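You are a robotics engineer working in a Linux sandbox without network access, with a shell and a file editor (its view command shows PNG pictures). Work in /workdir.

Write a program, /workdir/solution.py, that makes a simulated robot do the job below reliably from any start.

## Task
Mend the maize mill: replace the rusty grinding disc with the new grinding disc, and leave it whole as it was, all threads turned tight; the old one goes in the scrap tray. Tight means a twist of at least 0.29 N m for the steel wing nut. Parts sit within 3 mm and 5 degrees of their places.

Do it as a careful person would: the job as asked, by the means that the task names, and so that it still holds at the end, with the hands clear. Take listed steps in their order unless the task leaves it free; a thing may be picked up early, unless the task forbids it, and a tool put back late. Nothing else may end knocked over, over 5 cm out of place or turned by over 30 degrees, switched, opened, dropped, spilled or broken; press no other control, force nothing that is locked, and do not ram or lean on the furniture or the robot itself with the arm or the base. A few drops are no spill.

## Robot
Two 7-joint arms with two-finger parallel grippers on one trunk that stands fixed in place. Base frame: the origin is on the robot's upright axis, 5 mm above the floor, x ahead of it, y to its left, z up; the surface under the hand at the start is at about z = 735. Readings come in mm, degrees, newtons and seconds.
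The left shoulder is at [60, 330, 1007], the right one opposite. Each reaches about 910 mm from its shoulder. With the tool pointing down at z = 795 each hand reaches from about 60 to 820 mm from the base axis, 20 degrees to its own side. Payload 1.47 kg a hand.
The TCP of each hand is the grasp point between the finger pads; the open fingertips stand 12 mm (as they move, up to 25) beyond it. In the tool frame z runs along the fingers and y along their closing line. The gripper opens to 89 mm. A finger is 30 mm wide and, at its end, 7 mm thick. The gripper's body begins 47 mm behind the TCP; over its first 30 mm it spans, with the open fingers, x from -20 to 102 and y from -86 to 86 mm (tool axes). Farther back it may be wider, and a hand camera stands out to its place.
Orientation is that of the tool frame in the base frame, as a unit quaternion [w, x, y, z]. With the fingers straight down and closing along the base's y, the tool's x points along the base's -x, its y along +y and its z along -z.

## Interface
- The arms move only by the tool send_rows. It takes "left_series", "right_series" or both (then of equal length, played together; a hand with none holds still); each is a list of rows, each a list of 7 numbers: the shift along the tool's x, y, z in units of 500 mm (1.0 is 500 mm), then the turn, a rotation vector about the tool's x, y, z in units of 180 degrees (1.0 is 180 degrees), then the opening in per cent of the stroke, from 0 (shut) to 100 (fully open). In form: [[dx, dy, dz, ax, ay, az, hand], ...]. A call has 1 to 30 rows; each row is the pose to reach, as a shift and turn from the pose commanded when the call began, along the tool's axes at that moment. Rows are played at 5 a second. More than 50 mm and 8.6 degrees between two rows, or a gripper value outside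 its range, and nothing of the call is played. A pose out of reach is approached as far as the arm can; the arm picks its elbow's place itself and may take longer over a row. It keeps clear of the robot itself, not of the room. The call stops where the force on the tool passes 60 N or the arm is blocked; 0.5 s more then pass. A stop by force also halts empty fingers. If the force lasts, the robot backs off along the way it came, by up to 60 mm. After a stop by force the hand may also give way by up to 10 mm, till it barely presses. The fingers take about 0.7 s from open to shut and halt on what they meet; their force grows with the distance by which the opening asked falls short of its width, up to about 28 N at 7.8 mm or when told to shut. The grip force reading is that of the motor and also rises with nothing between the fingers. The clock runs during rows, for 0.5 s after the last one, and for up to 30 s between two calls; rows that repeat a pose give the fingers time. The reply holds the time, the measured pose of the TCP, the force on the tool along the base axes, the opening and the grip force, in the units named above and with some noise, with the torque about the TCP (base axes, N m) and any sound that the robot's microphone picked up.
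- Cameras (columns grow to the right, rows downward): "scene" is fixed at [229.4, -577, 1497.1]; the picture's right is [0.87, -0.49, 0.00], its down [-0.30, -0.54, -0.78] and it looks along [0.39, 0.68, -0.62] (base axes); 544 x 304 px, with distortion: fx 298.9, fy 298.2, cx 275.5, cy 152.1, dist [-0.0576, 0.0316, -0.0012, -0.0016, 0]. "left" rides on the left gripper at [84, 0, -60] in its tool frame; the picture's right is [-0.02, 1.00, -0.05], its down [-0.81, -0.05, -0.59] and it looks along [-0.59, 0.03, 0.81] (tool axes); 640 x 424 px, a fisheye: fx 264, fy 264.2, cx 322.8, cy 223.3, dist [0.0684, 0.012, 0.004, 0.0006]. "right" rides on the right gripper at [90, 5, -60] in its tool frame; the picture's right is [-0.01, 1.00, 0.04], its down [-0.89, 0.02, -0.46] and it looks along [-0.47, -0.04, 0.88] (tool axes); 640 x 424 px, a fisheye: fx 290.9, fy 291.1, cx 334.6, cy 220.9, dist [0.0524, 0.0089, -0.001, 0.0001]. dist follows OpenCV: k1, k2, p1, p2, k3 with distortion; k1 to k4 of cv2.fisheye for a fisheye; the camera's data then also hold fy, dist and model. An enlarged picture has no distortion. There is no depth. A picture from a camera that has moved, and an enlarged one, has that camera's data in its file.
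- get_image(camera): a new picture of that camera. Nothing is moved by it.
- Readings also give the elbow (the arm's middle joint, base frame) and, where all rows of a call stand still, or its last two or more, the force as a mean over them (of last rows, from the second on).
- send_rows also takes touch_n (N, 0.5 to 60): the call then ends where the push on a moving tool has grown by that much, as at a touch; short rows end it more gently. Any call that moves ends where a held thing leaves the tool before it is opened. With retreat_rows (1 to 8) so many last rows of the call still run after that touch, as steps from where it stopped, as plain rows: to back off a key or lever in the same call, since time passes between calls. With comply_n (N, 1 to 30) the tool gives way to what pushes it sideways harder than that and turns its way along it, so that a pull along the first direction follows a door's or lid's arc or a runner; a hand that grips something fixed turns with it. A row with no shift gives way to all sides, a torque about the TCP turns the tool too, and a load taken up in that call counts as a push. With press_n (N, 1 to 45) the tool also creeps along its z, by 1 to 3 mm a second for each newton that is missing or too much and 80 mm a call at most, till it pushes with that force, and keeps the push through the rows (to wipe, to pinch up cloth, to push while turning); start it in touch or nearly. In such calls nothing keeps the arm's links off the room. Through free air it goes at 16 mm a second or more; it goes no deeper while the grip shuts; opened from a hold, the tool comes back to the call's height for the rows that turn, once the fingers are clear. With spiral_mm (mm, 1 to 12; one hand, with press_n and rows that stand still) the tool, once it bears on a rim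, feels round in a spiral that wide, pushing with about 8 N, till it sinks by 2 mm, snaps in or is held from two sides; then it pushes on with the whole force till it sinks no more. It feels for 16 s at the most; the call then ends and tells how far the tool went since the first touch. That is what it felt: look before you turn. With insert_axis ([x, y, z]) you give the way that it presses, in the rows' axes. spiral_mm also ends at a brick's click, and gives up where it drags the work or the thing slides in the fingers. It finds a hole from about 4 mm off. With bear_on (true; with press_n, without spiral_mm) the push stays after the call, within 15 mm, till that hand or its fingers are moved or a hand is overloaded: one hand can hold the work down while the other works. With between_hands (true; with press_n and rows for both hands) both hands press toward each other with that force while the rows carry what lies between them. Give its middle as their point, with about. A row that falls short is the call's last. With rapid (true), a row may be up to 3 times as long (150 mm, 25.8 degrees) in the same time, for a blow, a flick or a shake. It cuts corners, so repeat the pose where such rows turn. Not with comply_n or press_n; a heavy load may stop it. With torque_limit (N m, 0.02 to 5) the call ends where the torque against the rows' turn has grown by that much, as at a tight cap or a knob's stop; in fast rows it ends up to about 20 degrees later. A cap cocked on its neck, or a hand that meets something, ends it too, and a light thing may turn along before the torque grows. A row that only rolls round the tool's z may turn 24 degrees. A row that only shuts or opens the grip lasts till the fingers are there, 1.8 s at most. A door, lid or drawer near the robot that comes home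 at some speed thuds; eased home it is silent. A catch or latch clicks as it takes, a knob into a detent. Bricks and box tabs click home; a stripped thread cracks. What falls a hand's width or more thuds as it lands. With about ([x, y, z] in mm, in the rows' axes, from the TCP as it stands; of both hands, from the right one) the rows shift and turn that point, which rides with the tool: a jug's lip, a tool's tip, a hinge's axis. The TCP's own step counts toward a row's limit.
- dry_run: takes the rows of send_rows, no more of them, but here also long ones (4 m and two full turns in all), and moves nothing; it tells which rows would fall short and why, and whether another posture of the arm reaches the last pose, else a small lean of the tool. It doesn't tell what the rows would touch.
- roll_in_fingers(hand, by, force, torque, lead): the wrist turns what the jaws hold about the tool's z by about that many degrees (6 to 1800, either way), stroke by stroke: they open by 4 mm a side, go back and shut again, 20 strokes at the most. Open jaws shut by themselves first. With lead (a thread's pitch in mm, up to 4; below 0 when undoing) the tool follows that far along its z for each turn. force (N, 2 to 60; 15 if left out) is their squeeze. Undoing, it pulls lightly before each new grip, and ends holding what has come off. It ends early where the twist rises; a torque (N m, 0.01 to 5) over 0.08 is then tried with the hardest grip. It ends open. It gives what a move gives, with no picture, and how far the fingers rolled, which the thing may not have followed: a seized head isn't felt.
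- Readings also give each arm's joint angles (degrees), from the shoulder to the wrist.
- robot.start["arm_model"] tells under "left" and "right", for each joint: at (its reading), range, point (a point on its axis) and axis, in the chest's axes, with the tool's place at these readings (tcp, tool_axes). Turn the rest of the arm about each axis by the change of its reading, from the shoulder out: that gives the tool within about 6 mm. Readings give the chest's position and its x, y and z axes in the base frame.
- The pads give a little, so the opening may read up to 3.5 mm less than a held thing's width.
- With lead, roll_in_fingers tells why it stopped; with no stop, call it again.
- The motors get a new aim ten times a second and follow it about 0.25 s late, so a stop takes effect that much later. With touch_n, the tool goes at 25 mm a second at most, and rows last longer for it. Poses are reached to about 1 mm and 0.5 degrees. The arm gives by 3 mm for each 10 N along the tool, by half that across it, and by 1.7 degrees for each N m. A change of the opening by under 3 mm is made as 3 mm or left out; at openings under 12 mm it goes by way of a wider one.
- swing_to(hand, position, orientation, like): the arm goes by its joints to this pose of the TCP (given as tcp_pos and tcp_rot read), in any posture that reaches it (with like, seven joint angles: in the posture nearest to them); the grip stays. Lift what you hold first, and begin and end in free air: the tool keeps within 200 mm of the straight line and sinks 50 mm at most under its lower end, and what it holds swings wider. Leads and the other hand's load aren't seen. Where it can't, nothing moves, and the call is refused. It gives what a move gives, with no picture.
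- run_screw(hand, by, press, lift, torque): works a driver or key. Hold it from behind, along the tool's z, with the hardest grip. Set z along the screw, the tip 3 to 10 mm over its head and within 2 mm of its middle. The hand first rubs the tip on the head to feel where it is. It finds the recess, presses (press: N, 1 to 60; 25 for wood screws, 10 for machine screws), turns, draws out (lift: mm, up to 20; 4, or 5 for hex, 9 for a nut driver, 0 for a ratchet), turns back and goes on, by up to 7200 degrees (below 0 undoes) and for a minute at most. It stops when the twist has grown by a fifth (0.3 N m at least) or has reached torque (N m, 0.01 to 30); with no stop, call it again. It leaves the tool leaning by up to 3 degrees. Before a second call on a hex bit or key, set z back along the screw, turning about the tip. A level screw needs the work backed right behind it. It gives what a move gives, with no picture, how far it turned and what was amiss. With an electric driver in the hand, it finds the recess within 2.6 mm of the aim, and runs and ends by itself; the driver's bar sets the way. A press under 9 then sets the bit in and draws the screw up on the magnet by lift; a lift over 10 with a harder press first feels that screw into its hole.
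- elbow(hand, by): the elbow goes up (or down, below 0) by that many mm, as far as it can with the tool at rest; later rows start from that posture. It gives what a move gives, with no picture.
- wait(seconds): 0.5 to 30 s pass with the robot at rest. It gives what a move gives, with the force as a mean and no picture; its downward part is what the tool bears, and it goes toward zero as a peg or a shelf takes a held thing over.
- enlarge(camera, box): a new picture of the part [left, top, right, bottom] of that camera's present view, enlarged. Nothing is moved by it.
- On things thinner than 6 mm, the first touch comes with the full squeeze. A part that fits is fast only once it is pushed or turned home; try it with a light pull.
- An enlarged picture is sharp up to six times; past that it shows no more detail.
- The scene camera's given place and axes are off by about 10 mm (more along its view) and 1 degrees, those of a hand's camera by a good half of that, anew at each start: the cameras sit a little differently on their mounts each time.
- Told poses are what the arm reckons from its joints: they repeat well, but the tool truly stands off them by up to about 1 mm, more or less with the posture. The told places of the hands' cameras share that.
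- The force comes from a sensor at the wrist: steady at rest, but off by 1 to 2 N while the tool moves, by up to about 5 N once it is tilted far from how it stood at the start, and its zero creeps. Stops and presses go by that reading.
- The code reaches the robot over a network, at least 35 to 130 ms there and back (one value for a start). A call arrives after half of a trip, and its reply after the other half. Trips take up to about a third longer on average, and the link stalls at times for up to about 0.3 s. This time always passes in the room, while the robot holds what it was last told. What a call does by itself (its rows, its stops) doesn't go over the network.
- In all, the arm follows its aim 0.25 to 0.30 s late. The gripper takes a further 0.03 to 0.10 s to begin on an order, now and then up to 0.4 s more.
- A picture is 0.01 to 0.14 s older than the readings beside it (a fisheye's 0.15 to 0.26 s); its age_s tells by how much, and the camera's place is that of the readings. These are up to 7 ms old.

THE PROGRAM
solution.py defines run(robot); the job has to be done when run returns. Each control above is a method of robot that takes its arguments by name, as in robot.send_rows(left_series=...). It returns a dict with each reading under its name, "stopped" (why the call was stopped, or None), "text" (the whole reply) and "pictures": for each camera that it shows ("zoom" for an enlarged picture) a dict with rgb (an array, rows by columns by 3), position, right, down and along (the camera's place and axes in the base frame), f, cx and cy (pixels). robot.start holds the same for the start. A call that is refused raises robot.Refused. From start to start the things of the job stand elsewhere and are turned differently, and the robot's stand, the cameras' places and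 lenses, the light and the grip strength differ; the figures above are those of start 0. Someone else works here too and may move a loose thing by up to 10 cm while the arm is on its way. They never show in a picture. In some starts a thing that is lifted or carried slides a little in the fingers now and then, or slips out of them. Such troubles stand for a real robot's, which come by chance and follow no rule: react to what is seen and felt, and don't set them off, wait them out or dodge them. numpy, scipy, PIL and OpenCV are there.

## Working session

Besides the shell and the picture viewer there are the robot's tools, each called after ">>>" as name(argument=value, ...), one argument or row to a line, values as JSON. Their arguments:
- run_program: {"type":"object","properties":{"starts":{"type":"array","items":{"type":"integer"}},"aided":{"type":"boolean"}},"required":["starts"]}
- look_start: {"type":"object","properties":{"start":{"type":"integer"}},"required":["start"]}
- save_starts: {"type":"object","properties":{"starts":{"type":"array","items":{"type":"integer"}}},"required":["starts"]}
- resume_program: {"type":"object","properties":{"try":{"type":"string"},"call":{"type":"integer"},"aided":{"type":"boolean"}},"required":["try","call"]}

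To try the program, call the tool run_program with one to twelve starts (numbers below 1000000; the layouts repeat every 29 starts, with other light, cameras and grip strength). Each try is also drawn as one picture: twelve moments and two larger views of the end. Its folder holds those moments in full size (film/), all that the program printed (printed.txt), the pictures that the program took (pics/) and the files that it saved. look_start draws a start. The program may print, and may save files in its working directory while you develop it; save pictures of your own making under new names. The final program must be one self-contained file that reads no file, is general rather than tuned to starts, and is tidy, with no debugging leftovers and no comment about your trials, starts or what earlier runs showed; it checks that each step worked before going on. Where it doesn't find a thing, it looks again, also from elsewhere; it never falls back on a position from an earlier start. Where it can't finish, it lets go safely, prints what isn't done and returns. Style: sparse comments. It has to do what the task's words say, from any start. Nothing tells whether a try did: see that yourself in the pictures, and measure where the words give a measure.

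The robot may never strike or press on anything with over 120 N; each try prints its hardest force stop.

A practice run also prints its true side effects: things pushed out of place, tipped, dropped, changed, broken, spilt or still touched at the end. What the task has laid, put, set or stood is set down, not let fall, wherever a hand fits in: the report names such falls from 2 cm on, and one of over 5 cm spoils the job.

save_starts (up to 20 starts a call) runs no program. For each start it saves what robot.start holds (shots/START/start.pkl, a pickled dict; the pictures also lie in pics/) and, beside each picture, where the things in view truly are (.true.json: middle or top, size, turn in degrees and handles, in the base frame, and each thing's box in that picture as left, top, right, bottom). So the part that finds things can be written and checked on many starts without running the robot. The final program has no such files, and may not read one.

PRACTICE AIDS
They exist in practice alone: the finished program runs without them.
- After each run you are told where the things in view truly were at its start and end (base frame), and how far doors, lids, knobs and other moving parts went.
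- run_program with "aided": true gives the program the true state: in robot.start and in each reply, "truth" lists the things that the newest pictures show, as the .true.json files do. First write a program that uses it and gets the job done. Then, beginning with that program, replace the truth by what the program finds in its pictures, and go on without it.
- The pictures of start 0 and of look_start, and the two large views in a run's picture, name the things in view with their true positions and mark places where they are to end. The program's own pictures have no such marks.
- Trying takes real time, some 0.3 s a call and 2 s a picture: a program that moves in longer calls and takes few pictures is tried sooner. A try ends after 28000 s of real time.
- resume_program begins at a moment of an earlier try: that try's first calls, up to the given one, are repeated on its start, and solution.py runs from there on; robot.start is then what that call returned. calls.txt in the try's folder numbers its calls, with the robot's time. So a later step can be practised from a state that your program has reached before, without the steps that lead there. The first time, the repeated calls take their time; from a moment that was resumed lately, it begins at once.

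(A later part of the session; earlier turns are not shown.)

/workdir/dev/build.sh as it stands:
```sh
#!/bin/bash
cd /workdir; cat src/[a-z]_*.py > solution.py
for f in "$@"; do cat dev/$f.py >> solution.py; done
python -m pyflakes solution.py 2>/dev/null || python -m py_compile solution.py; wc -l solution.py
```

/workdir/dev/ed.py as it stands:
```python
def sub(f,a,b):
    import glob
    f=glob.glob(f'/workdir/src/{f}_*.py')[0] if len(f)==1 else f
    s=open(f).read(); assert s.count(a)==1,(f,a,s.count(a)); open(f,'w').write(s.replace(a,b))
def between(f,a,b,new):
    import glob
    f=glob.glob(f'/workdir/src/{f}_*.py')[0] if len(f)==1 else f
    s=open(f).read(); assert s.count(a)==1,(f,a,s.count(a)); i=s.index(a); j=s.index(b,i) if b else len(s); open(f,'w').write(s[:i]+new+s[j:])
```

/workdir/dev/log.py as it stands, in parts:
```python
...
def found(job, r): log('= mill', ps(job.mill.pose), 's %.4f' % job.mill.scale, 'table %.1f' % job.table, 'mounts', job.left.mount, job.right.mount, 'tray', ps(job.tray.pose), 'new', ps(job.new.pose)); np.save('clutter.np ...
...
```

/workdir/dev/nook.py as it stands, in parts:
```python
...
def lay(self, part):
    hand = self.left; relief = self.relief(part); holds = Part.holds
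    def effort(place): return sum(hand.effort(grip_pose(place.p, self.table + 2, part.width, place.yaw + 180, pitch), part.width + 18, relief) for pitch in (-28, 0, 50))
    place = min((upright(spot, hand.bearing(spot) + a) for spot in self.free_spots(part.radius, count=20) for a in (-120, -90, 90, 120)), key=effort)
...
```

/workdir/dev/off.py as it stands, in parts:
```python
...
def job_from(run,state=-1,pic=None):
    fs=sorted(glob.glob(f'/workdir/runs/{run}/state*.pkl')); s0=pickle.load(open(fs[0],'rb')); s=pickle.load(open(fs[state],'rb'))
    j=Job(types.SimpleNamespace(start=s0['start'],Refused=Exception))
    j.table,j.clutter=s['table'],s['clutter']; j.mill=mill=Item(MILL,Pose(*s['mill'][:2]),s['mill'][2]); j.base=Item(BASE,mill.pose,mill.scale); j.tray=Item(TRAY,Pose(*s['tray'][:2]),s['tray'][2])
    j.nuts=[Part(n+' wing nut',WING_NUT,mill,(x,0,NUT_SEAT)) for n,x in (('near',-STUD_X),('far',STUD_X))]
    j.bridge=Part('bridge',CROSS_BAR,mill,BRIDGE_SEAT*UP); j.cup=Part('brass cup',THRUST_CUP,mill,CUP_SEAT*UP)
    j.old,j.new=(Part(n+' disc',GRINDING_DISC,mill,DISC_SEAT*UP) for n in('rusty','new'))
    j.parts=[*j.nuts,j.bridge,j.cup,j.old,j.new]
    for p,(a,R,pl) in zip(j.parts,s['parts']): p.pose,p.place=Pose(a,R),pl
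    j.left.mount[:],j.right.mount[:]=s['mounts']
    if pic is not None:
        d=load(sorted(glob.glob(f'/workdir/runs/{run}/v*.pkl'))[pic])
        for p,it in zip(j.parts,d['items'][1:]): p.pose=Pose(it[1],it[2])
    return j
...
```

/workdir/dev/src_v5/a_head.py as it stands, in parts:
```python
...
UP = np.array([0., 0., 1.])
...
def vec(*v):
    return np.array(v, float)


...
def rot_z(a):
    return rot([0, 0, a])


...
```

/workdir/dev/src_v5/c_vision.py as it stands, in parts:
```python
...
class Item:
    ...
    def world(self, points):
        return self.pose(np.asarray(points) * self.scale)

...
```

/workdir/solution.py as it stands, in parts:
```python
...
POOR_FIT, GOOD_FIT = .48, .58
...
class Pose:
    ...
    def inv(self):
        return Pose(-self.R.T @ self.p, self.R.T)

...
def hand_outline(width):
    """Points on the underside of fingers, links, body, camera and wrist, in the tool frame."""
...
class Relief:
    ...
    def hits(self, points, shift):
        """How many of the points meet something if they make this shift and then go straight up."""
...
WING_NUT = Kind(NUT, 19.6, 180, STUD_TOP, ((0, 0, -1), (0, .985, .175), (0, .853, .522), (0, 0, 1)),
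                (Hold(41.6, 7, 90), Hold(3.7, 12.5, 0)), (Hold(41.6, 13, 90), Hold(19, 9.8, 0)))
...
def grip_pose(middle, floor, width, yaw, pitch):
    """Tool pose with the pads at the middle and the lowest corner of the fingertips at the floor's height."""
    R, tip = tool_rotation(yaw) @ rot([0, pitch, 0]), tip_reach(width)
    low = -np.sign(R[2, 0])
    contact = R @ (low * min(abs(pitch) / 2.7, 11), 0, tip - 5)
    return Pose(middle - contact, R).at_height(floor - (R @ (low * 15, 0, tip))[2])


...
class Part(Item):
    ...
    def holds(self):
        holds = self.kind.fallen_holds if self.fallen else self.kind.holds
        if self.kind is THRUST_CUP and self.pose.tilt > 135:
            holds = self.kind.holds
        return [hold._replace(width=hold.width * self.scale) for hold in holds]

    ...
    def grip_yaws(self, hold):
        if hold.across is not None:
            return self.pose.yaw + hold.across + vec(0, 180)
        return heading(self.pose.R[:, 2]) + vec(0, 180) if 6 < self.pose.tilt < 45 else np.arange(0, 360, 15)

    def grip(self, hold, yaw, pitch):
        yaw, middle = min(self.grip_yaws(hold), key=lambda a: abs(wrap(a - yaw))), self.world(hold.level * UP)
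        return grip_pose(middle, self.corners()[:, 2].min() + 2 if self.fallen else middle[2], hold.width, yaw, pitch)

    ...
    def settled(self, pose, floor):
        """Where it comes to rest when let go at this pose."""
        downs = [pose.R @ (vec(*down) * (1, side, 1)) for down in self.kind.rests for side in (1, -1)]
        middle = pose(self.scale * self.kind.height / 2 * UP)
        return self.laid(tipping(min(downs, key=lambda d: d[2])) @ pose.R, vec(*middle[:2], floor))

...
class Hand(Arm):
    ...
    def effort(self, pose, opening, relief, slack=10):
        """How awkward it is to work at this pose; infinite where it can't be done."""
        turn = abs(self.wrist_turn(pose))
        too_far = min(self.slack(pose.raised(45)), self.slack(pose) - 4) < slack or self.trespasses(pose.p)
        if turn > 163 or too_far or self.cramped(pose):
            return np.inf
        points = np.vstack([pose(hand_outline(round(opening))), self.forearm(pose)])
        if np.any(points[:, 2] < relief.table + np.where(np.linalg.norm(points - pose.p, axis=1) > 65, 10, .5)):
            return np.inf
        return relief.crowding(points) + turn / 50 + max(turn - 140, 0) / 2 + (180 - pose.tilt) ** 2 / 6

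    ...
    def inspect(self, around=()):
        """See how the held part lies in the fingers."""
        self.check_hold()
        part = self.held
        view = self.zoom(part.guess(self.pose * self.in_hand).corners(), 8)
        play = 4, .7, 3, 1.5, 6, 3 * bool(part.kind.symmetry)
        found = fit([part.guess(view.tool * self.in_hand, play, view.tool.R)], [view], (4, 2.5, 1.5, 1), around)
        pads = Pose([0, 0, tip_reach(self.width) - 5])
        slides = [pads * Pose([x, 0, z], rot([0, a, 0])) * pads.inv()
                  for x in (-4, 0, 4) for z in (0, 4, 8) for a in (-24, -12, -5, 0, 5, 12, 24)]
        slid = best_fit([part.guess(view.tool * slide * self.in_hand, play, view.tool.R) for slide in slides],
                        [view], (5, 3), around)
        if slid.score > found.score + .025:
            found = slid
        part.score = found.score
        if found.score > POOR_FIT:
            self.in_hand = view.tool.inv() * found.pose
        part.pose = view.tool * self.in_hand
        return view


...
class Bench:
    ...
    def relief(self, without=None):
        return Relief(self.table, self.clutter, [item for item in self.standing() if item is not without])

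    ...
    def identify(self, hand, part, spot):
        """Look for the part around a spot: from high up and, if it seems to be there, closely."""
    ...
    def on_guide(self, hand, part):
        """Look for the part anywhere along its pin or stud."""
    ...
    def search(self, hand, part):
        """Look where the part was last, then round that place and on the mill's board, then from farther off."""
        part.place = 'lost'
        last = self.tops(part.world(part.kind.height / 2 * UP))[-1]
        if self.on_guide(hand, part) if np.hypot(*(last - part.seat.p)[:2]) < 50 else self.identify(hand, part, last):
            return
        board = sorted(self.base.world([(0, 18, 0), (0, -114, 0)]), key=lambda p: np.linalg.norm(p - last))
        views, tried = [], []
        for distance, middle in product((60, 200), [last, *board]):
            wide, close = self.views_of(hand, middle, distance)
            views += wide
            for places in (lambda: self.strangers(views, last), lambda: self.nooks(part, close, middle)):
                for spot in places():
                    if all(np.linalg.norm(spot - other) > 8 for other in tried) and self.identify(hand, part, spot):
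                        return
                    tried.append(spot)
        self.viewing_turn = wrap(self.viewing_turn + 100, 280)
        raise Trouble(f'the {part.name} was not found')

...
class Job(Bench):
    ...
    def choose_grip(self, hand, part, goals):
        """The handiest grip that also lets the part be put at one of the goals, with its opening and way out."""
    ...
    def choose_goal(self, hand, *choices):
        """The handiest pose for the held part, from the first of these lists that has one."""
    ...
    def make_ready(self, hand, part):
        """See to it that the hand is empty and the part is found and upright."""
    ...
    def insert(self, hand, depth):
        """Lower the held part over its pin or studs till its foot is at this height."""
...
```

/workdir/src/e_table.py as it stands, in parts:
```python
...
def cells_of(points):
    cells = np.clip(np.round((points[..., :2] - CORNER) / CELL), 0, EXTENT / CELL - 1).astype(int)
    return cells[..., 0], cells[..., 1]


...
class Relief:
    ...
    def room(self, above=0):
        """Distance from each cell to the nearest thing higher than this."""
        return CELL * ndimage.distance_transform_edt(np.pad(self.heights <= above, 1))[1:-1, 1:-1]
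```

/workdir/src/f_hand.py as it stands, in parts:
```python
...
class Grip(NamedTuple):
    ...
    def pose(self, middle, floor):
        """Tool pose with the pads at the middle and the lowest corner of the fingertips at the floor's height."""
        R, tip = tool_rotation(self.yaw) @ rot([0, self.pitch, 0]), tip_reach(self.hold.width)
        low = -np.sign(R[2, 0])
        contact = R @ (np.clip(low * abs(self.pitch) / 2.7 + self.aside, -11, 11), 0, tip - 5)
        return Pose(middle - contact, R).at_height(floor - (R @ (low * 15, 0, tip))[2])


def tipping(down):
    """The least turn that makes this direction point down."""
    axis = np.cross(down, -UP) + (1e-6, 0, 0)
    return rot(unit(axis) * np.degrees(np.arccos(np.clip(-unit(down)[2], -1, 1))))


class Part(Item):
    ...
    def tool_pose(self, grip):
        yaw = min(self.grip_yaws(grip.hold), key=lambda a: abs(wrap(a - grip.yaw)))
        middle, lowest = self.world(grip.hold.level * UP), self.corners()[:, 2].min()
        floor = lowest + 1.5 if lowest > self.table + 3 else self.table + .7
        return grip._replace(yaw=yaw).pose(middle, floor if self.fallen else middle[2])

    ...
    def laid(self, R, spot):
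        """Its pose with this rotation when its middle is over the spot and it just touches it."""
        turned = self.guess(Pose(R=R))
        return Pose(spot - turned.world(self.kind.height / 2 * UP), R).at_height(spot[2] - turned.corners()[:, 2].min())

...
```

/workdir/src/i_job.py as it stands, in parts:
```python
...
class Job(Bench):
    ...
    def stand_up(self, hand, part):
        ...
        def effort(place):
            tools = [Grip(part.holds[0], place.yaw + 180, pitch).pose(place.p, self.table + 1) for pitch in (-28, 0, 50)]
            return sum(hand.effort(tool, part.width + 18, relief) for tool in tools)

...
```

```bash
cd /workdir && python - <<'E'
import sys; sys.path.insert(0,'dev')
from ed import *
sub('g','''        part.score = found.score
        if found.score > GOOD_FIT:
            part.pose, part.place = found.pose, 'mill'
        return found.score > GOOD_FIT
''','''        part.score = found.score * (found.pose.p[2] > part.seat.p[2] - 2)
        if part.score > GOOD_FIT:
            part.pose, part.place = found.pose, 'mill'
        return part.score > GOOD_FIT
''')
sub('g','''        if self.on_guide(hand, part) if np.hypot(*(last - part.seat.p)[:2]) < 50 else self.identify(hand, part, last):
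''','''        apart = np.hypot(*(last - part.seat.p)[:2])
        if (apart < 130 and self.on_guide(hand, part)) or (apart > 50 and self.identify(hand, part, last)):
''')
sub('f','else self.table + .7','else self.table + .9')
sub('f','> 65, 10, .5)','> 65, 10, 0)')
sub('dev/nook.py','grip_pose(place.p, self.table + 2, part.width, place.yaw + 180, pitch)','Grip(part.holds[0], place.yaw + 180, pitch).pose(place.p, self.table + 1)')
E
dev/build.sh; awk 'length>120' solution.py; cat > dev/t41.py <<'E'
from off import *
import time
class Stop(Exception): pass
def trial(run,name,pic=-1):
    j=job_from(run,-1,pic); part={'bridge':j.bridge,'cup':j.cup,'near':j.nuts[0],'far':j.nuts[1]}[name]; part.place='table'; h=j.left
    print(run,name,part.pose.p.round(),round(part.pose.tilt))
    def take(hand,part,goals):
        t=time.process_time(); grip,opening,away=j.choose_grip(hand,part,goals); tool=part.tool_pose(grip); rel=j.relief(part)
        print('  take',grip[1:],round(opening),away.round(),'hits',rel.hits(tool(hand_outline(round(opening))),away),'eff %.0f'%hand.effort(tool,opening,rel),'%.1fs'%(time.process_time()-t))
        hand.held,hand.in_hand,hand.width,part.place=part,tool.inv()*part.pose,grip.hold.width,'hand'
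    def set_down(hand,floor,*c):
        g=j.choose_goal(hand,*c); e=hand.effort(g*hand.in_hand.inv(),hand.width+14,j.relief(),3); part.pose=part.settled(g,floor); part.place='table'; hand.held=None
        print('  put',part.pose.p.round(),round(part.pose.tilt),'eff %.0f'%e)
    j.take,j.set_down=take,set_down
    try: j.make_ready(h,part)
    except Trouble as e: print('  ',e)
trial('033_start150','cup'); trial('033_start151','bridge')
E
cd dev; python t41.py
```

```text
1863 solution.py
            tools = [Grip(part.holds[0], place.yaw + 180, pitch).pose(place.p, self.table + 1) for pitch in (-28, 0, 50)]
033_start150 cup [589. 180. 755.] 180
  take (np.int64(315), -7, -16) 41 [ 0.  0. 38.] hits 1 eff 69 1.3s
  put [400. 136. 756.] 180 eff 11
  take (np.int64(240), 49, 0) 41 [ 0.  0. 38.] hits 0 eff 402 3.6s
  put [404. 144. 750.] 90 eff 143
  take (np.float64(240.30413922303188), 0, 0) 41 [ 0.  0. 38.] hits 0 eff 2 0.1s
  put [418. 223. 750.] 90 eff 2
  take (np.float64(434.78663715302355), 49, 0) 41 [ 0.  0. 38.] hits 0 eff 403 0.5s
  put [420. 232. 739.] 0 eff 142
033_start151 bridge [428.  -5. 938.] 0
```

```bash
cd /workdir && python - <<'E'
import sys; sys.path.insert(0,'dev')
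from ed import *
sub('i','''            tools = [Grip(part.holds[0], place.yaw + 180, pitch).pose(place.p, self.table + 1) for pitch in (-28, 0, 50)]
            return sum(hand.effort(tool, part.width + 18, relief) for tool in tools)
''','''            grips = [Grip(part.holds[0], place.yaw + 180, pitch) for pitch in (-28, 0, 50)]
            return sum(hand.effort(grip.pose(place.p, self.table + 1), part.width + 18, relief) for grip in grips)
''')
E
cat > dev/t42.py <<'E'
from off import *
import time,collections
rng=np.random.default_rng(int(sys.argv[1])); runs=sorted(r.split('/')[3] for r in glob.glob('/workdir/runs/033*/log.txt'))
tally=collections.Counter()
for k in range(int(sys.argv[2])):
    run=runs[rng.integers(len(runs))]; n=len(glob.glob(f'/workdir/runs/{run}/state*.pkl')); st=int(rng.integers(n)); j=job_from(run,st); h=j.left
    name=rng.choice(['bridge','cup','near']); part={'bridge':j.bridge,'cup':j.cup,'near':j.nuts[0]}[name]
    if name=='cup' and j.bridge.place=='mill': continue
    if name=='bridge': 
        for q in j.nuts: q.place='lost' if q.place=='mill' else q.place
    part.place='lost'; room=j.relief().room()
    for _ in range(999):
        p=vec(rng.uniform(330,720),j.mill.pose.p[1]+rng.uniform(-200,250),j.table)
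        part.pose=part.laid(rot_z(rng.uniform(0,360))@tipping(vec(*part.kind.rests[rng.integers(1,len(part.kind.rests))])),p)
        if room[cells_of(part.world(part.shape.points))].min()>2: break
    part.place='table'; out=[]; worst=[0,0]
    def take(hand,part,goals):
        t=time.process_time(); grip,opening,away=j.choose_grip(hand,part,goals); tool=part.tool_pose(grip); rel=j.relief(part)
        hits=rel.hits(tool(hand_outline(round(opening))),away); worst[0]=max(worst[0],hits); worst[1]=max(worst[1],time.process_time()-t)
        out.append('take(%d,%d h%d)'%(grip.pitch,grip.aside,hits))
        hand.held,hand.in_hand,hand.width,part.place=part,tool.inv()*part.pose,grip.hold.width,'hand'
    def set_down(hand,floor,*c):
        g=j.choose_goal(hand,*c); hits=j.relief().hits((g*hand.in_hand.inv())(hand_outline(round(hand.width+14))),38*UP); worst[0]=max(worst[0],hits)
        part.pose=part.settled(g,floor); part.place='table'; hand.held=None
        out.append('put(t%d h%d)'%(round(part.pose.tilt),hits))
    j.take,j.set_down=take,set_down; t0=part.pose.tilt; res='ok'
    try: j.make_ready(h,part)
    except Trouble as e: res=str(e)
    if res=='ok' and worst[0]: res='hits'
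    tally[res]+=1
    if res!='ok' or worst[1]>8: print(run,st,name,p[:2].round(),(p-j.mill.pose.p)[:2].round(),round(t0),*out,res,'%.0fs'%worst[1],flush=True)
print(tally)
E
cd dev; (timeout 550 python t42.py 1 130 > a.txt &  timeout 550 python t42.py 2 130 > b.txt; wait); cat a.txt b.txt | cut -c1-190
```

```text
033_start148 13 near [715. 151.] [ 80. 141.] 100 take(-14,-16 h1) put(t100 h0) take(-28,0 h0) put(t0 h0) hits 1s
033_start151 4 near [560.  95.] [-81.  26.] 100 take(-14,-16 h6) put(t100 h0) take(49,0 h0) put(t0 h0) hits 0s
033_start140 5 near [ 657. -193.] [  86. -196.] 180 take(28,0 h0) put(t180 h0) take(-14,-16 h0) put(t100 h0) take(0,0 h0) put(t100 h0) take(42,0 h0) put(t0 h8) hits 1s
Counter({'ok': 104, 'hits': 3})
033_start144 3 cup [705.  93.] [ 78. 120.] 90 take(7,16 h8) put(t90 h0) take(49,0 h0) put(t0 h0) hits 1s
033_start142 6 cup [710.  85.] [ 91. -45.] 180 take(-7,-16 h1) put(t180 h0) take(-14,-16 h0) put(t90 h0) take(0,0 h0) put(t90 h0) take(49,0 h0) put(t0 h0) hits 3s
033_start141 12 near [715. -40.] [ 82. -89.] 121 the near wing nut is out of reach 0s
033_start148 9 bridge [514. 193.] [-122.  183.] 90 take(-14,-16 h2) put(t90 h0) take(42,0 h0) put(t0 h0) hits 0s
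033_start149 7 cup [720.  29.] [ 78. -62.] 90 take(-7,16 h15) put(t90 h0) take(-14,-16 h0) put(t0 h0) hits 0s
033_start146 4 bridge [554. -31.] [-95. -45.] 90 the bridge is out of reach 0s
033_start147 5 bridge [662. 322.] [ 83. 113.] 90 take(21,0 h13) put(t90 h0) take(-21,0 h0) put(t0 h0) hits 0s
033_start147 5 bridge [403. 211.] [-176.    2.] 90 take(-21,0 h1) put(t90 h0) take(-21,0 h0) put(t0 h0) hits 0s
033_start144 2 bridge [719. 107.] [ 92. 134.] 90 take(-7,-16 h2) put(t90 h0) take(28,0 h0) put(t0 h0) hits 0s
Counter({'ok': 101, 'hits': 7, 'the near wing nut is out of reach': 1, 'the bridge is out of reach': 1})
```

```bash
cd /workdir && python - <<'E'
import sys; sys.path.insert(0,'dev')
from ed import *
between('f','''        loose = self.place == 'table'
        return [Grip''','    def tool_pose','''        loose, pitches = self.place == 'table', sorted(range(-49, 50, 7), key=abs)
        stances = [(pitch, 0) for pitch in pitches]
        if loose:
            stances += product(pitches[:1 if self.kind is WING_NUT else 5], (-16, 16))
        return [Grip(hold, yaw, *stance) for stance in stances
                for hold in self.holds[:None if loose else 1] for yaw in self.grip_yaws(hold)]

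''')
E
dev/build.sh; awk 'length>120' solution.py; (cd dev; timeout 200 python t42.py 3 40 | cut -c1-170); dev/build.sh log slip; df -h /workdir | tail -1
```

```text
1865 solution.py
033_start146 13 near [413.  60.] [-236.   45.] 180 take(0,0 h0) put(t180 h0) the near wing nut is out of reach 0s
033_start146 0 near [620. 180.] [-29. 166.] 180 take(0,0 h0) put(t180 h0) the near wing nut is out of reach 0s
033_start146 0 near [499.  11.] [-150.   -4.] 180 take(7,0 h0) put(t180 h0) the near wing nut is out of reach 0s
033_start147 6 near [383. 291.] [-197.   81.] 180 take(0,0 h0) put(t180 h0) the near wing nut is out of reach 0s
033_start144 5 near [468.  66.] [-158.   93.] 180 take(0,0 h0) put(t180 h0) take(49,0 h13) put(t100 h0) take(0,0 h0) put(t100 h0) take(-28,0 h0) put(t0 h0) hits 0s
Counter({'ok': 29, 'the near wing nut is out of reach': 4, 'hits': 1})
1985 solution.py
/dev/vda        252G   11G   71G  13% /
```

>>> run_program(
  starts=[140,141,143,145,149,150,151,152],
  aided=true,
)

```text
start 140: the program ran to its end; ended at 1115 s after 593 calls; force stops 0; side effects: none; picture: runs/036_start140/film.png
truly, at the start (base frame, mm): new grinding disc middle [501.0, 194.0, 744.0], turned -115.0 degrees; brass thrust cup middle [570.0, 2.0, 879.0], turned -89.0 degrees; mill bridge middle [570.0, 2.0, 906.0], turned -89.0 degrees; steel wing nut middle [500.0, 1.0, 909.0], turned -89.0 degrees; steel wing nut middle [640.0, 3.0, 909.0], turned -89.0 degrees; rusty grinding disc middle [570.0, 2.0, 859.0], turned -89.0 degrees; scrap top [476.0, -266.0, 737.0], turned -111.0 degrees
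truly, at the end (base frame, mm): new grinding disc middle [571.0, 2.0, 859.0], turned -89.0 degrees; brass thrust cup middle [571.0, 2.0, 879.0], turned -89.0 degrees; mill bridge middle [571.0, 2.0, 905.0], turned -89.0 degrees; steel wing nut middle [500.0, 1.0, 909.0], turned -85.0 degrees; steel wing nut middle [640.0, 3.0, 909.0], turned 153.0 degrees; rusty grinding disc middle [479.0, -265.0, 748.0], turned -94.0 degrees; scrap top [476.0, -266.0, 737.0], turned -111.0 degrees
Trying again: the far wing nut slipped out of the fingers.
Trying again: the rusty disc slipped out of the fingers.
The near wing nut is tight at 0.45 N m.
The far wing nut is tight at 0.49 N m.
The near wing nut is tight at 0.46 N m.
The mill is mended.

start 141: the program ran to its end; ended at 1558 s after 761 calls; force stops 0; side effects: cm rusty was dropped, not set down; cm disc was dropped, not set down; cm bridge was dropped, not set down; picture: runs/036_start141/film.png
truly, at the start (base frame, mm): new grinding disc middle [542.0, 269.0, 758.0], turned 147.0 degrees; brass thrust cup middle [633.0, 49.0, 885.0], turned -92.0 degrees; mill bridge middle [633.0, 49.0, 910.0], turned -92.0 degrees; steel wing nut middle [568.0, 52.0, 914.0], turned -92.0 degrees; steel wing nut middle [699.0, 47.0, 916.0], turned -142.0 degrees; rusty grinding disc middle [633.0, 49.0, 866.0], turned -92.0 degrees; scrap top [577.0, -204.0, 752.0], turned -105.0 degrees
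truly, at the end (base frame, mm): new grinding disc middle [634.0, 49.0, 866.0], turned 177.0 degrees; brass thrust cup middle [634.0, 49.0, 885.0], turned -92.0 degrees; mill bridge middle [634.0, 49.0, 910.0], turned -92.0 degrees; steel wing nut middle [568.0, 52.0, 913.0], turned -39.0 degrees; steel wing nut middle [699.0, 47.0, 913.0], turned -68.0 degrees; rusty grinding disc middle [578.0, -204.0, 762.0], turned -135.0 degrees; scrap top [578.0, -204.0, 752.0], turned -105.0 degrees
Trying again: the rusty disc slipped out of the fingers.
Trying again: the new disc slipped out of the fingers.
Trying again: the bridge slipped out of the fingers.
The near wing nut is tight at 0.48 N m.
Trying again: the far wing nut slipped out of the fingers.
The far wing nut is tight at 0.46 N m.
The near wing nut is tight at 0.45 N m.
The mill is mended.

start 143: the program ran to its end; ended at 999 s after 485 calls; force stops 0; side effects: none; picture: runs/036_start143/film.png
truly, at the start (base frame, mm): new grinding disc middle [478.0, 125.0, 746.0], turned 64.0 degrees; brass thrust cup middle [618.0, 75.0, 885.0], turned -91.0 degrees; mill bridge middle [618.0, 75.0, 912.0], turned -91.0 degrees; steel wing nut middle [547.0, 77.0, 916.0], turned -91.0 degrees; steel wing nut middle [690.0, 74.0, 916.0], turned -91.0 degrees; rusty grinding disc middle [618.0, 75.0, 864.0], turned -91.0 degrees; scrap top [493.0, -209.0, 738.0], turned -42.0 degrees; scrap tray middle [493.0, -209.0, 748.0], turned -42.0 degrees
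truly, at the end (base frame, mm): new grinding disc middle [619.0, 75.0, 864.0], turned -1.0 degrees; brass thrust cup middle [619.0, 76.0, 885.0], turned -92.0 degrees; mill bridge middle [619.0, 75.0, 912.0], turned -92.0 degrees; steel wing nut middle [675.0, 335.0, 742.0], turned -106.0 degrees; steel wing nut middle [511.0, -39.0, 745.0], turned 172.0 degrees; rusty grinding disc middle [496.0, -210.0, 750.0], turned 136.0 degrees; scrap top [493.0, -209.0, 738.0], turned -42.0 degrees
Trying again: the far wing nut slipped out of the fingers.
Trying again: the rusty disc slipped out of the fingers.
Trying again: the new disc slipped out of the fingers.
Trying again: the near wing nut is not where it was.
Trying again: the fingers missed the near wing nut.
Trying again: the fingers missed the near wing nut.
Trying again: the fingers met something on their way to the near wing nut.
Trying again: the fingers missed the near wing nut.
Trying again: the fingers met something on their way to the near wing nut.
Trying again: the fingers missed the near wing nut.
Giving up: the fingers met something on their way to the near wing nut.
Not done: screw on the near wing nut; screw on the far wing nut; go over the near wing nut again.

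start 145: the program ran to its end; ended at 1495 s after 724 calls; force stops 0; side effects: cm disc was dropped, not set down; cm rusty was dropped, not set down; cm pad was dropped, not set down; picture: runs/036_start145/film.png
truly, at the start (base frame, mm): new grinding disc middle [625.0, 311.0, 747.0], turned -102.0 degrees; brass thrust cup middle [656.0, 82.0, 887.0], turned -93.0 degrees; mill bridge middle [656.0, 82.0, 914.0], turned -93.0 degrees; steel wing nut middle [584.0, 87.0, 918.0], turned -93.0 degrees; steel wing nut middle [728.0, 78.0, 919.0], turned -158.0 degrees; rusty grinding disc middle [656.0, 82.0, 866.0], turned -93.0 degrees; scrap top [636.0, -217.0, 739.0], turned -96.0 degrees
truly, at the end (base frame, mm): new grinding disc middle [657.0, 82.0, 866.0], turned 177.0 degrees; brass thrust cup middle [656.0, 82.0, 887.0], turned -40.0 degrees; mill bridge middle [657.0, 82.0, 914.0], turned -93.0 degrees; steel wing nut middle [584.0, 87.0, 918.0], turned -132.0 degrees; steel wing nut middle [728.0, 78.0, 918.0], turned -133.0 degrees; rusty grinding disc middle [638.0, -216.0, 751.0], turned -109.0 degrees; scrap top [636.0, -217.0, 739.0], turned -96.0 degrees; tin of peaches middle [417.0, 412.0, 794.0], turned -134.0 degrees
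Trying again: the rusty disc slipped out of the fingers.
Trying again: the rusty disc slipped out of the fingers.
Trying again: the new disc slipped out of the fingers.
Trying again: the brass cup slipped out of the fingers.
Trying again: the near wing nut slipped out of the fingers.
The near wing nut is tight at 0.54 N m.
The far wing nut is tight at 0.50 N m.
The near wing nut is tight at 0.53 N m.
The mill is mended.

start 149: the program ran to its end; ended at 1003 s after 474 calls; force stops 0; side effects: none; picture: runs/036_start149/film.png
truly, at the start (base frame, mm): new grinding disc middle [485.0, 67.0, 752.0], turned 50.0 degrees; brass thrust cup middle [642.0, 91.0, 882.0], turned -84.0 degrees; mill bridge middle [642.0, 91.0, 907.0], turned -84.0 degrees; steel wing nut middle [576.0, 84.0, 911.0], turned -84.0 degrees; steel wing nut middle [709.0, 98.0, 913.0], turned -174.0 degrees; rusty grinding disc middle [642.0, 91.0, 862.0], turned -84.0 degrees; scrap top [700.0, -177.0, 745.0], turned -66.0 degrees
truly, at the end (base frame, mm): new grinding disc middle [643.0, 91.0, 862.0], turned 96.0 degrees; brass thrust cup middle [643.0, 91.0, 882.0], turned -86.0 degrees; mill bridge middle [628.0, 188.0, 758.0], turned -79.0 degrees; steel wing nut middle [476.0, 216.0, 751.0], turned 90.0 degrees; steel wing nut middle [496.0, -61.0, 751.0], turned 60.0 degrees; rusty grinding disc middle [702.0, -177.0, 756.0], turned -170.0 degrees; scrap top [700.0, -177.0, 745.0], turned -66.0 degrees
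Trying again: the brass cup slipped out of the fingers.
Trying again: the rusty disc slipped out of the fingers.
Trying again: the bridge slipped out of the fingers.
Trying again: the fingers met something on their way to the bridge.
Trying again: the fingers met something on their way to the bridge.
Trying again: the fingers met something on their way to the bridge.
Trying again: the fingers met something on their way to the bridge.
Trying again: the fingers met something on their way to the bridge.
Trying again: the fingers met something on their way to the bridge.
Giving up: the fingers met something on their way to the bridge.
Not done: put on the bridge; screw on the near wing nut; screw on the far wing nut; go over the near wing nut again.

start 150: the program ran to its end; ended at 1735 s after 878 calls; force stops 0; side effects: none; picture: runs/036_start150/film.png
truly, at the start (base frame, mm): new grinding disc middle [580.0, 335.0, 749.0], turned -42.0 degrees; brass thrust cup middle [653.0, 108.0, 878.0], turned -91.0 degrees; mill bridge middle [653.0, 108.0, 903.0], turned -91.0 degrees; steel wing nut middle [587.0, 109.0, 906.0], turned -91.0 degrees; steel wing nut middle [719.0, 106.0, 906.0], turned -91.0 degrees; rusty grinding disc middle [653.0, 108.0, 858.0], turned -91.0 degrees; scrap top [716.0, -231.0, 743.0], turned -60.0 degrees; press pillar middle [445.0, 394.0, 784.0], turned 47.0 degrees
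truly, at the end (base frame, mm): new grinding disc middle [653.0, 108.0, 858.0], turned -96.0 degrees; brass thrust cup middle [652.0, 108.0, 878.0], turned -98.0 degrees; mill bridge middle [652.0, 108.0, 903.0], turned -91.0 degrees; steel wing nut middle [587.0, 109.0, 906.0], turned -21.0 degrees; steel wing nut middle [719.0, 106.0, 906.0], turned -49.0 degrees; rusty grinding disc middle [717.0, -231.0, 753.0], turned -150.0 degrees; scrap top [716.0, -231.0, 743.0], turned -60.0 degrees; press pillar middle [445.0, 394.0, 784.0], turned 47.0 degrees; tin of peaches middle [579.0, 667.0, 798.0], turned -90.0 degrees
Trying again: the far wing nut slipped out of the fingers.
Trying again: the far wing nut is out of reach.
Trying again: the bridge slipped out of the fingers.
Trying again: the rusty disc slipped out of the fingers.
Trying again: the rusty disc is not where it was.
Trying again: the new disc slipped out of the fingers.
Trying again: the new disc slipped out of the fingers.
Trying again: the bridge slipped out of the fingers.
Trying again: the bridge slipped out of the fingers.
The near wing nut is tight at 0.46 N m.
Trying again: the far wing nut slipped out of the fingers.
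The far wing nut is tight at 0.47 N m.
The near wing nut is tight at 0.48 N m.
The mill is mended.

start 151: the program ran to its end; ended at 1112 s after 582 calls; force stops 0; side effects: none; picture: runs/036_start151/film.png
truly, at the start (base frame, mm): new grinding disc middle [394.0, 127.0, 759.0], turned 134.0 degrees; brass thrust cup middle [641.0, 69.0, 885.0], turned -85.0 degrees; mill bridge middle [641.0, 69.0, 910.0], turned -85.0 degrees; steel wing nut middle [576.0, 63.0, 915.0], turned 107.0 degrees; steel wing nut middle [706.0, 74.0, 914.0], turned -147.0 degrees; rusty grinding disc middle [641.0, 69.0, 866.0], turned -85.0 degrees; scrap top [651.0, -250.0, 753.0], turned -71.0 degrees
truly, at the end (base frame, mm): new grinding disc middle [641.0, 69.0, 866.0], turned -85.0 degrees; brass thrust cup middle [641.0, 69.0, 885.0], turned -85.0 degrees; mill bridge middle [641.0, 69.0, 910.0], turned -85.0 degrees; steel wing nut middle [576.0, 63.0, 914.0], turned -105.0 degrees; steel wing nut middle [693.0, -120.0, 758.0], turned 117.0 degrees; rusty grinding disc middle [654.0, -252.0, 763.0], turned 125.0 degrees; scrap top [652.0, -252.0, 753.0], turned -72.0 degrees
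Trying again: the rusty disc slipped out of the fingers.
Trying again: the new disc slipped out of the fingers.
Trying again: the near wing nut is not where it was.
The near wing nut is tight at 0.51 N m.
Trying again: the far wing nut is not where it was.
Trying again: the fingers missed the far wing nut.
Trying again: the fingers missed the far wing nut.
Trying again: the fingers missed the far wing nut.
Trying again: the fingers missed the far wing nut.
Trying again: the fingers missed the far wing nut.
Trying again: the fingers missed the far wing nut.
Giving up: the fingers missed the far wing nut.
Not done: screw on the far wing nut; go over the near wing nut again.

start 152: the program ran to its end; ended at 715 s after 374 calls; force stops 0; side effects: cm disc was dropped, not set down; picture: runs/036_start152/film.png
truly, at the start (base frame, mm): new grinding disc middle [644.0, 220.0, 742.0], turned 2.0 degrees; brass thrust cup middle [575.0, 32.0, 868.0], turned -89.0 degrees; mill bridge middle [575.0, 32.0, 893.0], turned -89.0 degrees; steel wing nut middle [510.0, 31.0, 896.0], turned -89.0 degrees; steel wing nut middle [640.0, 33.0, 897.0], turned 61.0 degrees; rusty grinding disc middle [575.0, 32.0, 849.0], turned -89.0 degrees; scrap top [671.0, -286.0, 735.0], turned -76.0 degrees
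truly, at the end (base frame, mm): new grinding disc middle [631.0, 132.0, 743.0], turned -179.0 degrees; brass thrust cup middle [533.0, 131.0, 740.0], turned -59.0 degrees; mill bridge middle [404.0, -181.0, 759.0], turned -150.0 degrees; steel wing nut middle [577.0, 394.0, 741.0], turned 8.0 degrees; steel wing nut middle [425.0, 176.0, 741.0], turned -120.0 degrees; rusty grinding disc middle [672.0, -288.0, 746.0], turned 165.0 degrees; scrap top [671.0, -286.0, 735.0], turned -76.0 degrees
Trying again: the near wing nut slipped out of the fingers.
Trying again: the brass cup slipped out of the fingers.
Trying again: the new disc slipped out of the fingers.
Trying again: the new disc lies upside down.
Trying again: the new disc lies upside down.
Trying again: the new disc lies upside down.
Trying again: the new disc lies upside down.
Trying again: the new disc lies upside down.
Trying again: the new disc lies upside down.
Giving up: the new disc lies upside down.
Not done: put on the new disc; put on the brass cup; put on the bridge; screw on the near wing nut; screw on the far wing nut; go over the near wing nut again.
```

```bash
cd /workdir && for r in 143 151; do echo == $r; T=$(grep "TROUBLE the .* wing nut is not where" runs/036_start$r/log.txt | tail -1 | awk '{print $1}'); grep "NEWPLACE steel\|DROP" runs/036_start$r/log.txt | cut -c1-140 | tail -6; dev/G 036_start$r $T 9999 '= (grip|seen)|TROUBLE|send . 1 |stopped' 150 | sed 's/Grip(hold=//' | head -22; done
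```

```text
== 143
 479.3 249     DROP rusty disc [560.2, 68.2, 976.4]
 581.8 301    DROP new disc [617.8, 75.6, 976.7]
 588.2 302    NEWPLACE steel wing nut [511. -39. 745.] -> [496. 247. 747.] tilt 9
 593.2 303     NEWPLACE steel wing nut [496. 247. 747.] -> [655. 347. 742.] tilt 102
 897.8 452    NEWPLACE steel wing nut [655. 347. 742.] -> [665. 342. 742.] tilt 103
 949.3 469    NEWPLACE steel wing nut [665. 342. 742.] -> [675. 335. 742.] tilt 102
 755.8 398 = seen False near wing nut score 0.01 [485.7 243.9 734.4] y-90.6 t0.0 TRUE d [-169.3 -103.1 7.4] y-133.0 t102
 755.8 398 TROUBLE the near wing nut is not where it was
 759.8 401 = seen False near wing nut score 0.01 [485.7 243.9 734.4] y-90.6 t0.0 TRUE d [-169.3 -103.1 7.4] y-133.0 t102
 792.4 419 = seen True near wing nut score 0.73 [647.5 352.1 743.7] y-133.1 t101.1 TRUE d [-7.5 5.1 16.7] y-133.0 t102
 792.4 419 = seen None near wing nut score 0.73 [647.5 352.1 743.7] y-133.1 t101.1 TRUE d [-7.5 5.1 16.7] y-133.0 t102
 792.4 419 = grip ((19.9), 9.8, 0), yaw=(46.9), pitch=-28, aside=0), (37.9), ([-28.86, -30.86, 79.47]))
 814.6 424 = seen True near wing nut score 0.69 [646.3 352.1 746.4] y-133.0 t102.0 TRUE d [-8.7 5.1 19.4] y-133.0 t102
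 821.3 426 . send l 1 [653.7, 345.4, 764.5] w 15.2 f [-1.0, 0.3, -0.3] 
 823.5 427 TROUBLE the fingers missed the near wing nut
 823.5 427 = grip ((19.9), 9.8, 0), yaw=(47.0), pitch=-28, aside=0), (26.9), ([-28.81, -30.9 , 79.47]))
 839.5 432 = seen True near wing nut score 0.68 [649.4 349.6 746. ] y-127.2 t101.9 TRUE d [-9.6 4.6 19. ] y-127.0 t102
 847.1 435 . send l 1 [657.1, 344.0, 764.9] w 14.7 f [-0.9, 0.2, 0.2] 
 849.3 436 TROUBLE the fingers missed the near wing nut
 849.3 436 = grip ((19.9), 9.8, 0), yaw=(52.7), pitch=-28, aside=0), (37.9), ([-25.55, -33.65, 79.47]))
 865.3 441 = seen True near wing nut score 0.71 [652.1 346.1 745.7] y-119.7 t101.9 TRUE d [-8.9 3.1 18.7] y-120.0 t102
 872.3 443 . send l 19 {'touch_n': 5} [660.9, 338.5, 769.9] w 38.5 f [-1.0, 0.0, -0.2] / stopped in row 19 (left hand): the force on the tool changed 
 874.2 444 TROUBLE the fingers met something on their way to the near wing nut
 874.2 444 = grip ((19.9), 9.8, 0), yaw=(60.2), pitch=-28, aside=0), (37.9), ([-20.94, -36.7 , 79.47]))
 890.2 449 = seen True near wing nut score 0.71 [651.7 345.3 746.2] y-119.6 t102.0 TRUE d [-9.3 2.3 19.2] y-120.0 t102
 897.8 452 . send l 1 [660.2, 340.5, 764.3] w 16.1 f [-1.5, 0.2, -0.3] 
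 900.0 453 TROUBLE the fingers missed the near wing nut
 900.0 453 = grip ((19.9), 9.8, 0), yaw=(60.4), pitch=-28, aside=0), (37.9), ([-20.85, -36.75, 79.47]))
== 151
 443.4 212   NEWPLACE steel wing nut [706.  74. 926.] -> [705.  74. 937.] tilt 0
 569.8 282    DROP rusty disc [491.1, -93.5, 1029.7]
 575.1 283    NEWPLACE steel wing nut [492. -80. 766.] -> [ 702. -123.  758.] tilt 0
 649.2 324    DROP new disc [613.2, 75.6, 971.9]
 654.8 325    NEWPLACE steel wing nut [ 702. -123.  758.] -> [463. 213. 758.] tilt 0
 834.6 425   NEWPLACE steel wing nut [463. 213. 758.] -> [462. 213. 797.] tilt 0
 985.3 507 = seen False far wing nut score 0.01 [493.1 -80.6 748.8] y60.4 t0.0 TRUE d [-208.9 42.4 0.8] y126.0 t0
 985.3 507 TROUBLE the far wing nut is not where it was
 989.8 510 = seen False far wing nut score 0.01 [493.1 -80.6 748.8] y60.4 t0.0 TRUE d [-208.9 42.4 0.8] y126.0 t0
1017.8 525 = seen False far wing nut score 0.37 [493.1 -80.6 748.8] y60.4 t0.0 TRUE d [-208.9 42.4 0.8] y126.0 t0
1032.9 531 = seen True far wing nut score 0.74 [ 702.1 -122.7 749.4] y126.0 t0.0 TRUE d [0.1 0.3 1.4] y126.0 t0
1032.9 531 = seen None far wing nut score 0.74 [ 702.1 -122.7 749.4] y126.0 t0.0 TRUE d [0.1 0.3 1.4] y126.0 t0
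1032.9 531 = grip ((3.5), 12.5, 0), yaw=(126.0), pitch=21, aside=0), (21.5), ([ 0., 0., 38.]))
1040.7 534 = seen True far wing nut score 0.75 [ 702.2 -122.9 749.6] y126.2 t0.0 TRUE d [0.2 0.1 1.6] y126.0 t0
1045.8 537 . send l 1 [702.1, -123.0, 789.5] w 0.0 f [0.7, 1.4, 1.3] 
1047.4 538 TROUBLE the fingers missed the far wing nut
1047.4 538 = grip ((3.5), 12.5, 0), yaw=(126.1), pitch=21, aside=0), (21.5), ([ 0., 0., 38.]))
1050.1 541 = seen True far wing nut score 0.75 [ 701.8 -122.8 749.2] y126.1 t0.0 TRUE d [-0.2 0.2 1.2] y126.0 t0
1054.1 543 . send l 1 [702.0, -122.3, 788.9] w 0.0 f [0.9, 1.8, 2.2] 
1055.7 544 TROUBLE the fingers missed the far wing nut
1055.7 544 = grip ((3.5), 12.5, 0), yaw=(126.1), pitch=21, aside=0), (21.5), ([ 0., 0., 38.]))
1058.4 547 = seen True far wing nut score 0.74 [ 702.6 -121.2 749.1] y126.3 t0.0 TRUE d [-0.4 -0.2 1.1] y126.0 t0
1063.4 550 . send l 1 [703.3, -122.0, 789.3] w 0.0 f [0.4, 1.5, 1.5] 
1065.2 551 TROUBLE the fingers missed the far wing nut
1065.2 551 = grip ((3.5), 12.5, 0), yaw=(126.2), pitch=21, aside=0), (21.5), ([ 0., 0., 38.]))
1068.0 554 = seen True far wing nut score 0.76 [ 699.9 -122.8 749.1] y119.6 t0.0 TRUE d [-0.1 0.2 1.1] y119.0 t0
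1073.2 557 . send l 1 [699.8, -123.2, 789.2] w 0.0 f [0.7, 1.4, 1.3] 
1075.0 558 TROUBLE the fingers missed the far wing nut
```

```bash
cd /workdir && ls runs | sed 's/_start.*//' | uniq -c | tr '\n' ' '; echo; for b in 021 022 023 024 025 026 031; do for d in runs/${b}_*; do [ -f $d/printed.txt ] && echo "$d: $(grep -E 'Trying|Giving' $d/printed.txt | sed 's/Trying again: the //; s/ out of the fingers//; s/wing //' | uniq | head -3 | tr '\n' ' ')"; done; done | grep -v ': $' | cut -c6-150
```

```text
      1 003       1 004       1 005       1 006      12 007       2 008       6 009       6 010       2 011       3 012       2 013       3 014      12 015      12 016       3 017       3 018       4 019       6 020      12 021      12 024      12 025      12 026       2 028       2 029       2 030      12 031      12 033       1 034       1 035       8 036 
021_start300: new disc slipped. 
021_start303: scrap tray was not found. Giving up: the scrap tray was not found. 
021_start305: mill could not be measured. near nut is not seen on its stud. near nut was not found. 
021_start308: bridge slipped. bridge was not found. Giving up: the bridge was not found. 
021_start310: scrap tray was not found. Giving up: the scrap tray was not found. 
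024_start322: bridge did not come to rest where it should. Giving up: the bridge did not come to rest where it should. bridge did not come to res
024_start325: bridge slipped. 
024_start326: far nut slipped. far nut was not found. Giving up: the far nut was not found. 
024_start327: near nut has shifted in the fingers. near nut is not seen where it was put. brass cup slipped. 
024_start328: brass cup is not where it was. 
024_start341: bridge slipped. 
025_start344: far nut did not get tight. 
025_start345: far nut slipped. bridge slipped. bridge is out of reach. 
025_start351: far nut did not come off. 
025_start363: brass cup is not where it was. 
025_start368: rusty disc slipped. new disc slipped. 
026_start378: mill could not be measured. Giving up: the mill could not be measured. 
026_start383: brass cup slipped. near nut has shifted in the fingers. near nut is not seen where it was put. 
026_start388: near nut has shifted in the fingers. near nut is not seen where it was put. 
026_start396: far nut is not where it was. fingers met something on their way to the far nut. Giving up: the fingers met something on their way t
026_start403: bridge slipped. brass cup slipped. 
031_start406: new disc was not found. Giving up: the new disc was not found. 
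031_start407: bridge slipped. rusty disc slipped. new disc slipped. 
031_start409: bridge slipped. rusty disc is not where it was. far nut slipped. 
031_start425: new disc is not where it was. far nut slipped. far nut was not found. 
```

```bash
cd /workdir && T=$(grep "DROP bridge" runs/036_start149/log.txt | tail -1| awk '{print $1}'); dev/G 036_start149 $T 9999 '= (grip|seen T)|stopped| pic' 150 | sed 's/Grip(hold=//' | grep -B1 --no-group-separator -E "seen|grip|stopped" | head -16
```

```text
 906.2 426 pic 88
 906.2 426 = seen True bridge score 0.83 [622.9 215.3 753.4] y10.3 t82.5 TRUE d [-5.1 27.3 12.4] y-80.0 t80
 906.2 426 = grip ((30.5), 49, 90), yaw=(280.2), pitch=-14, aside=-16), (48.5), ([ 0., 0., 38.]))
 917.7 430 pic 89
 917.7 430 = seen True bridge score 0.86 [623.1 215.2 753. ] y10.3 t81.5 TRUE d [-4.9 27.2 12. ] y-80.0 t80
 922.8 432 . send l 9 {'touch_n': 5} [629.2, 184.2, 778.6] w 48.6 f [-0.8, 0.2, 1.4] / stopped in row 9 (left hand): the force on the tool changed by 
 924.1 433 = grip ((30.5), 49, 90), yaw=(280.3), pitch=-14, aside=-16), (48.5), ([ 0., 0., 38.]))
 930.1 437 pic 90
 930.1 437 = seen True bridge score 0.88 [623.1 215.6 752.8] y10.5 t81.4 TRUE d [-4.9 27.6 11.8] y-80.0 t80
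 935.2 439 . send l 9 {'touch_n': 5} [629.6, 184.0, 778.3] w 48.6 f [-1.0, 0.7, 1.5] / stopped in row 8 (left hand): the force on the tool changed by 
 936.5 440 = grip ((30.5), 49, 90), yaw=(280.5), pitch=-14, aside=-16), (48.5), ([ 0., 0., 38.]))
 942.6 444 pic 91
 942.6 444 = seen True bridge score 0.85 [622.6 215.5 752.8] y10.6 t81.4 TRUE d [-5.4 27.5 11.8] y-80.0 t80
 946.7 445 . send l 9 {'touch_n': 5} [628.8, 184.4, 778.4] w 48.6 f [-0.5, 0.5, 1.1] / stopped in row 9 (left hand): the force on the tool changed by 
 948.0 446 = grip ((30.5), 49, 90), yaw=(280.5), pitch=-14, aside=-16), (48.5), ([ 0., 0., 38.]))
 953.9 450 pic 92
```

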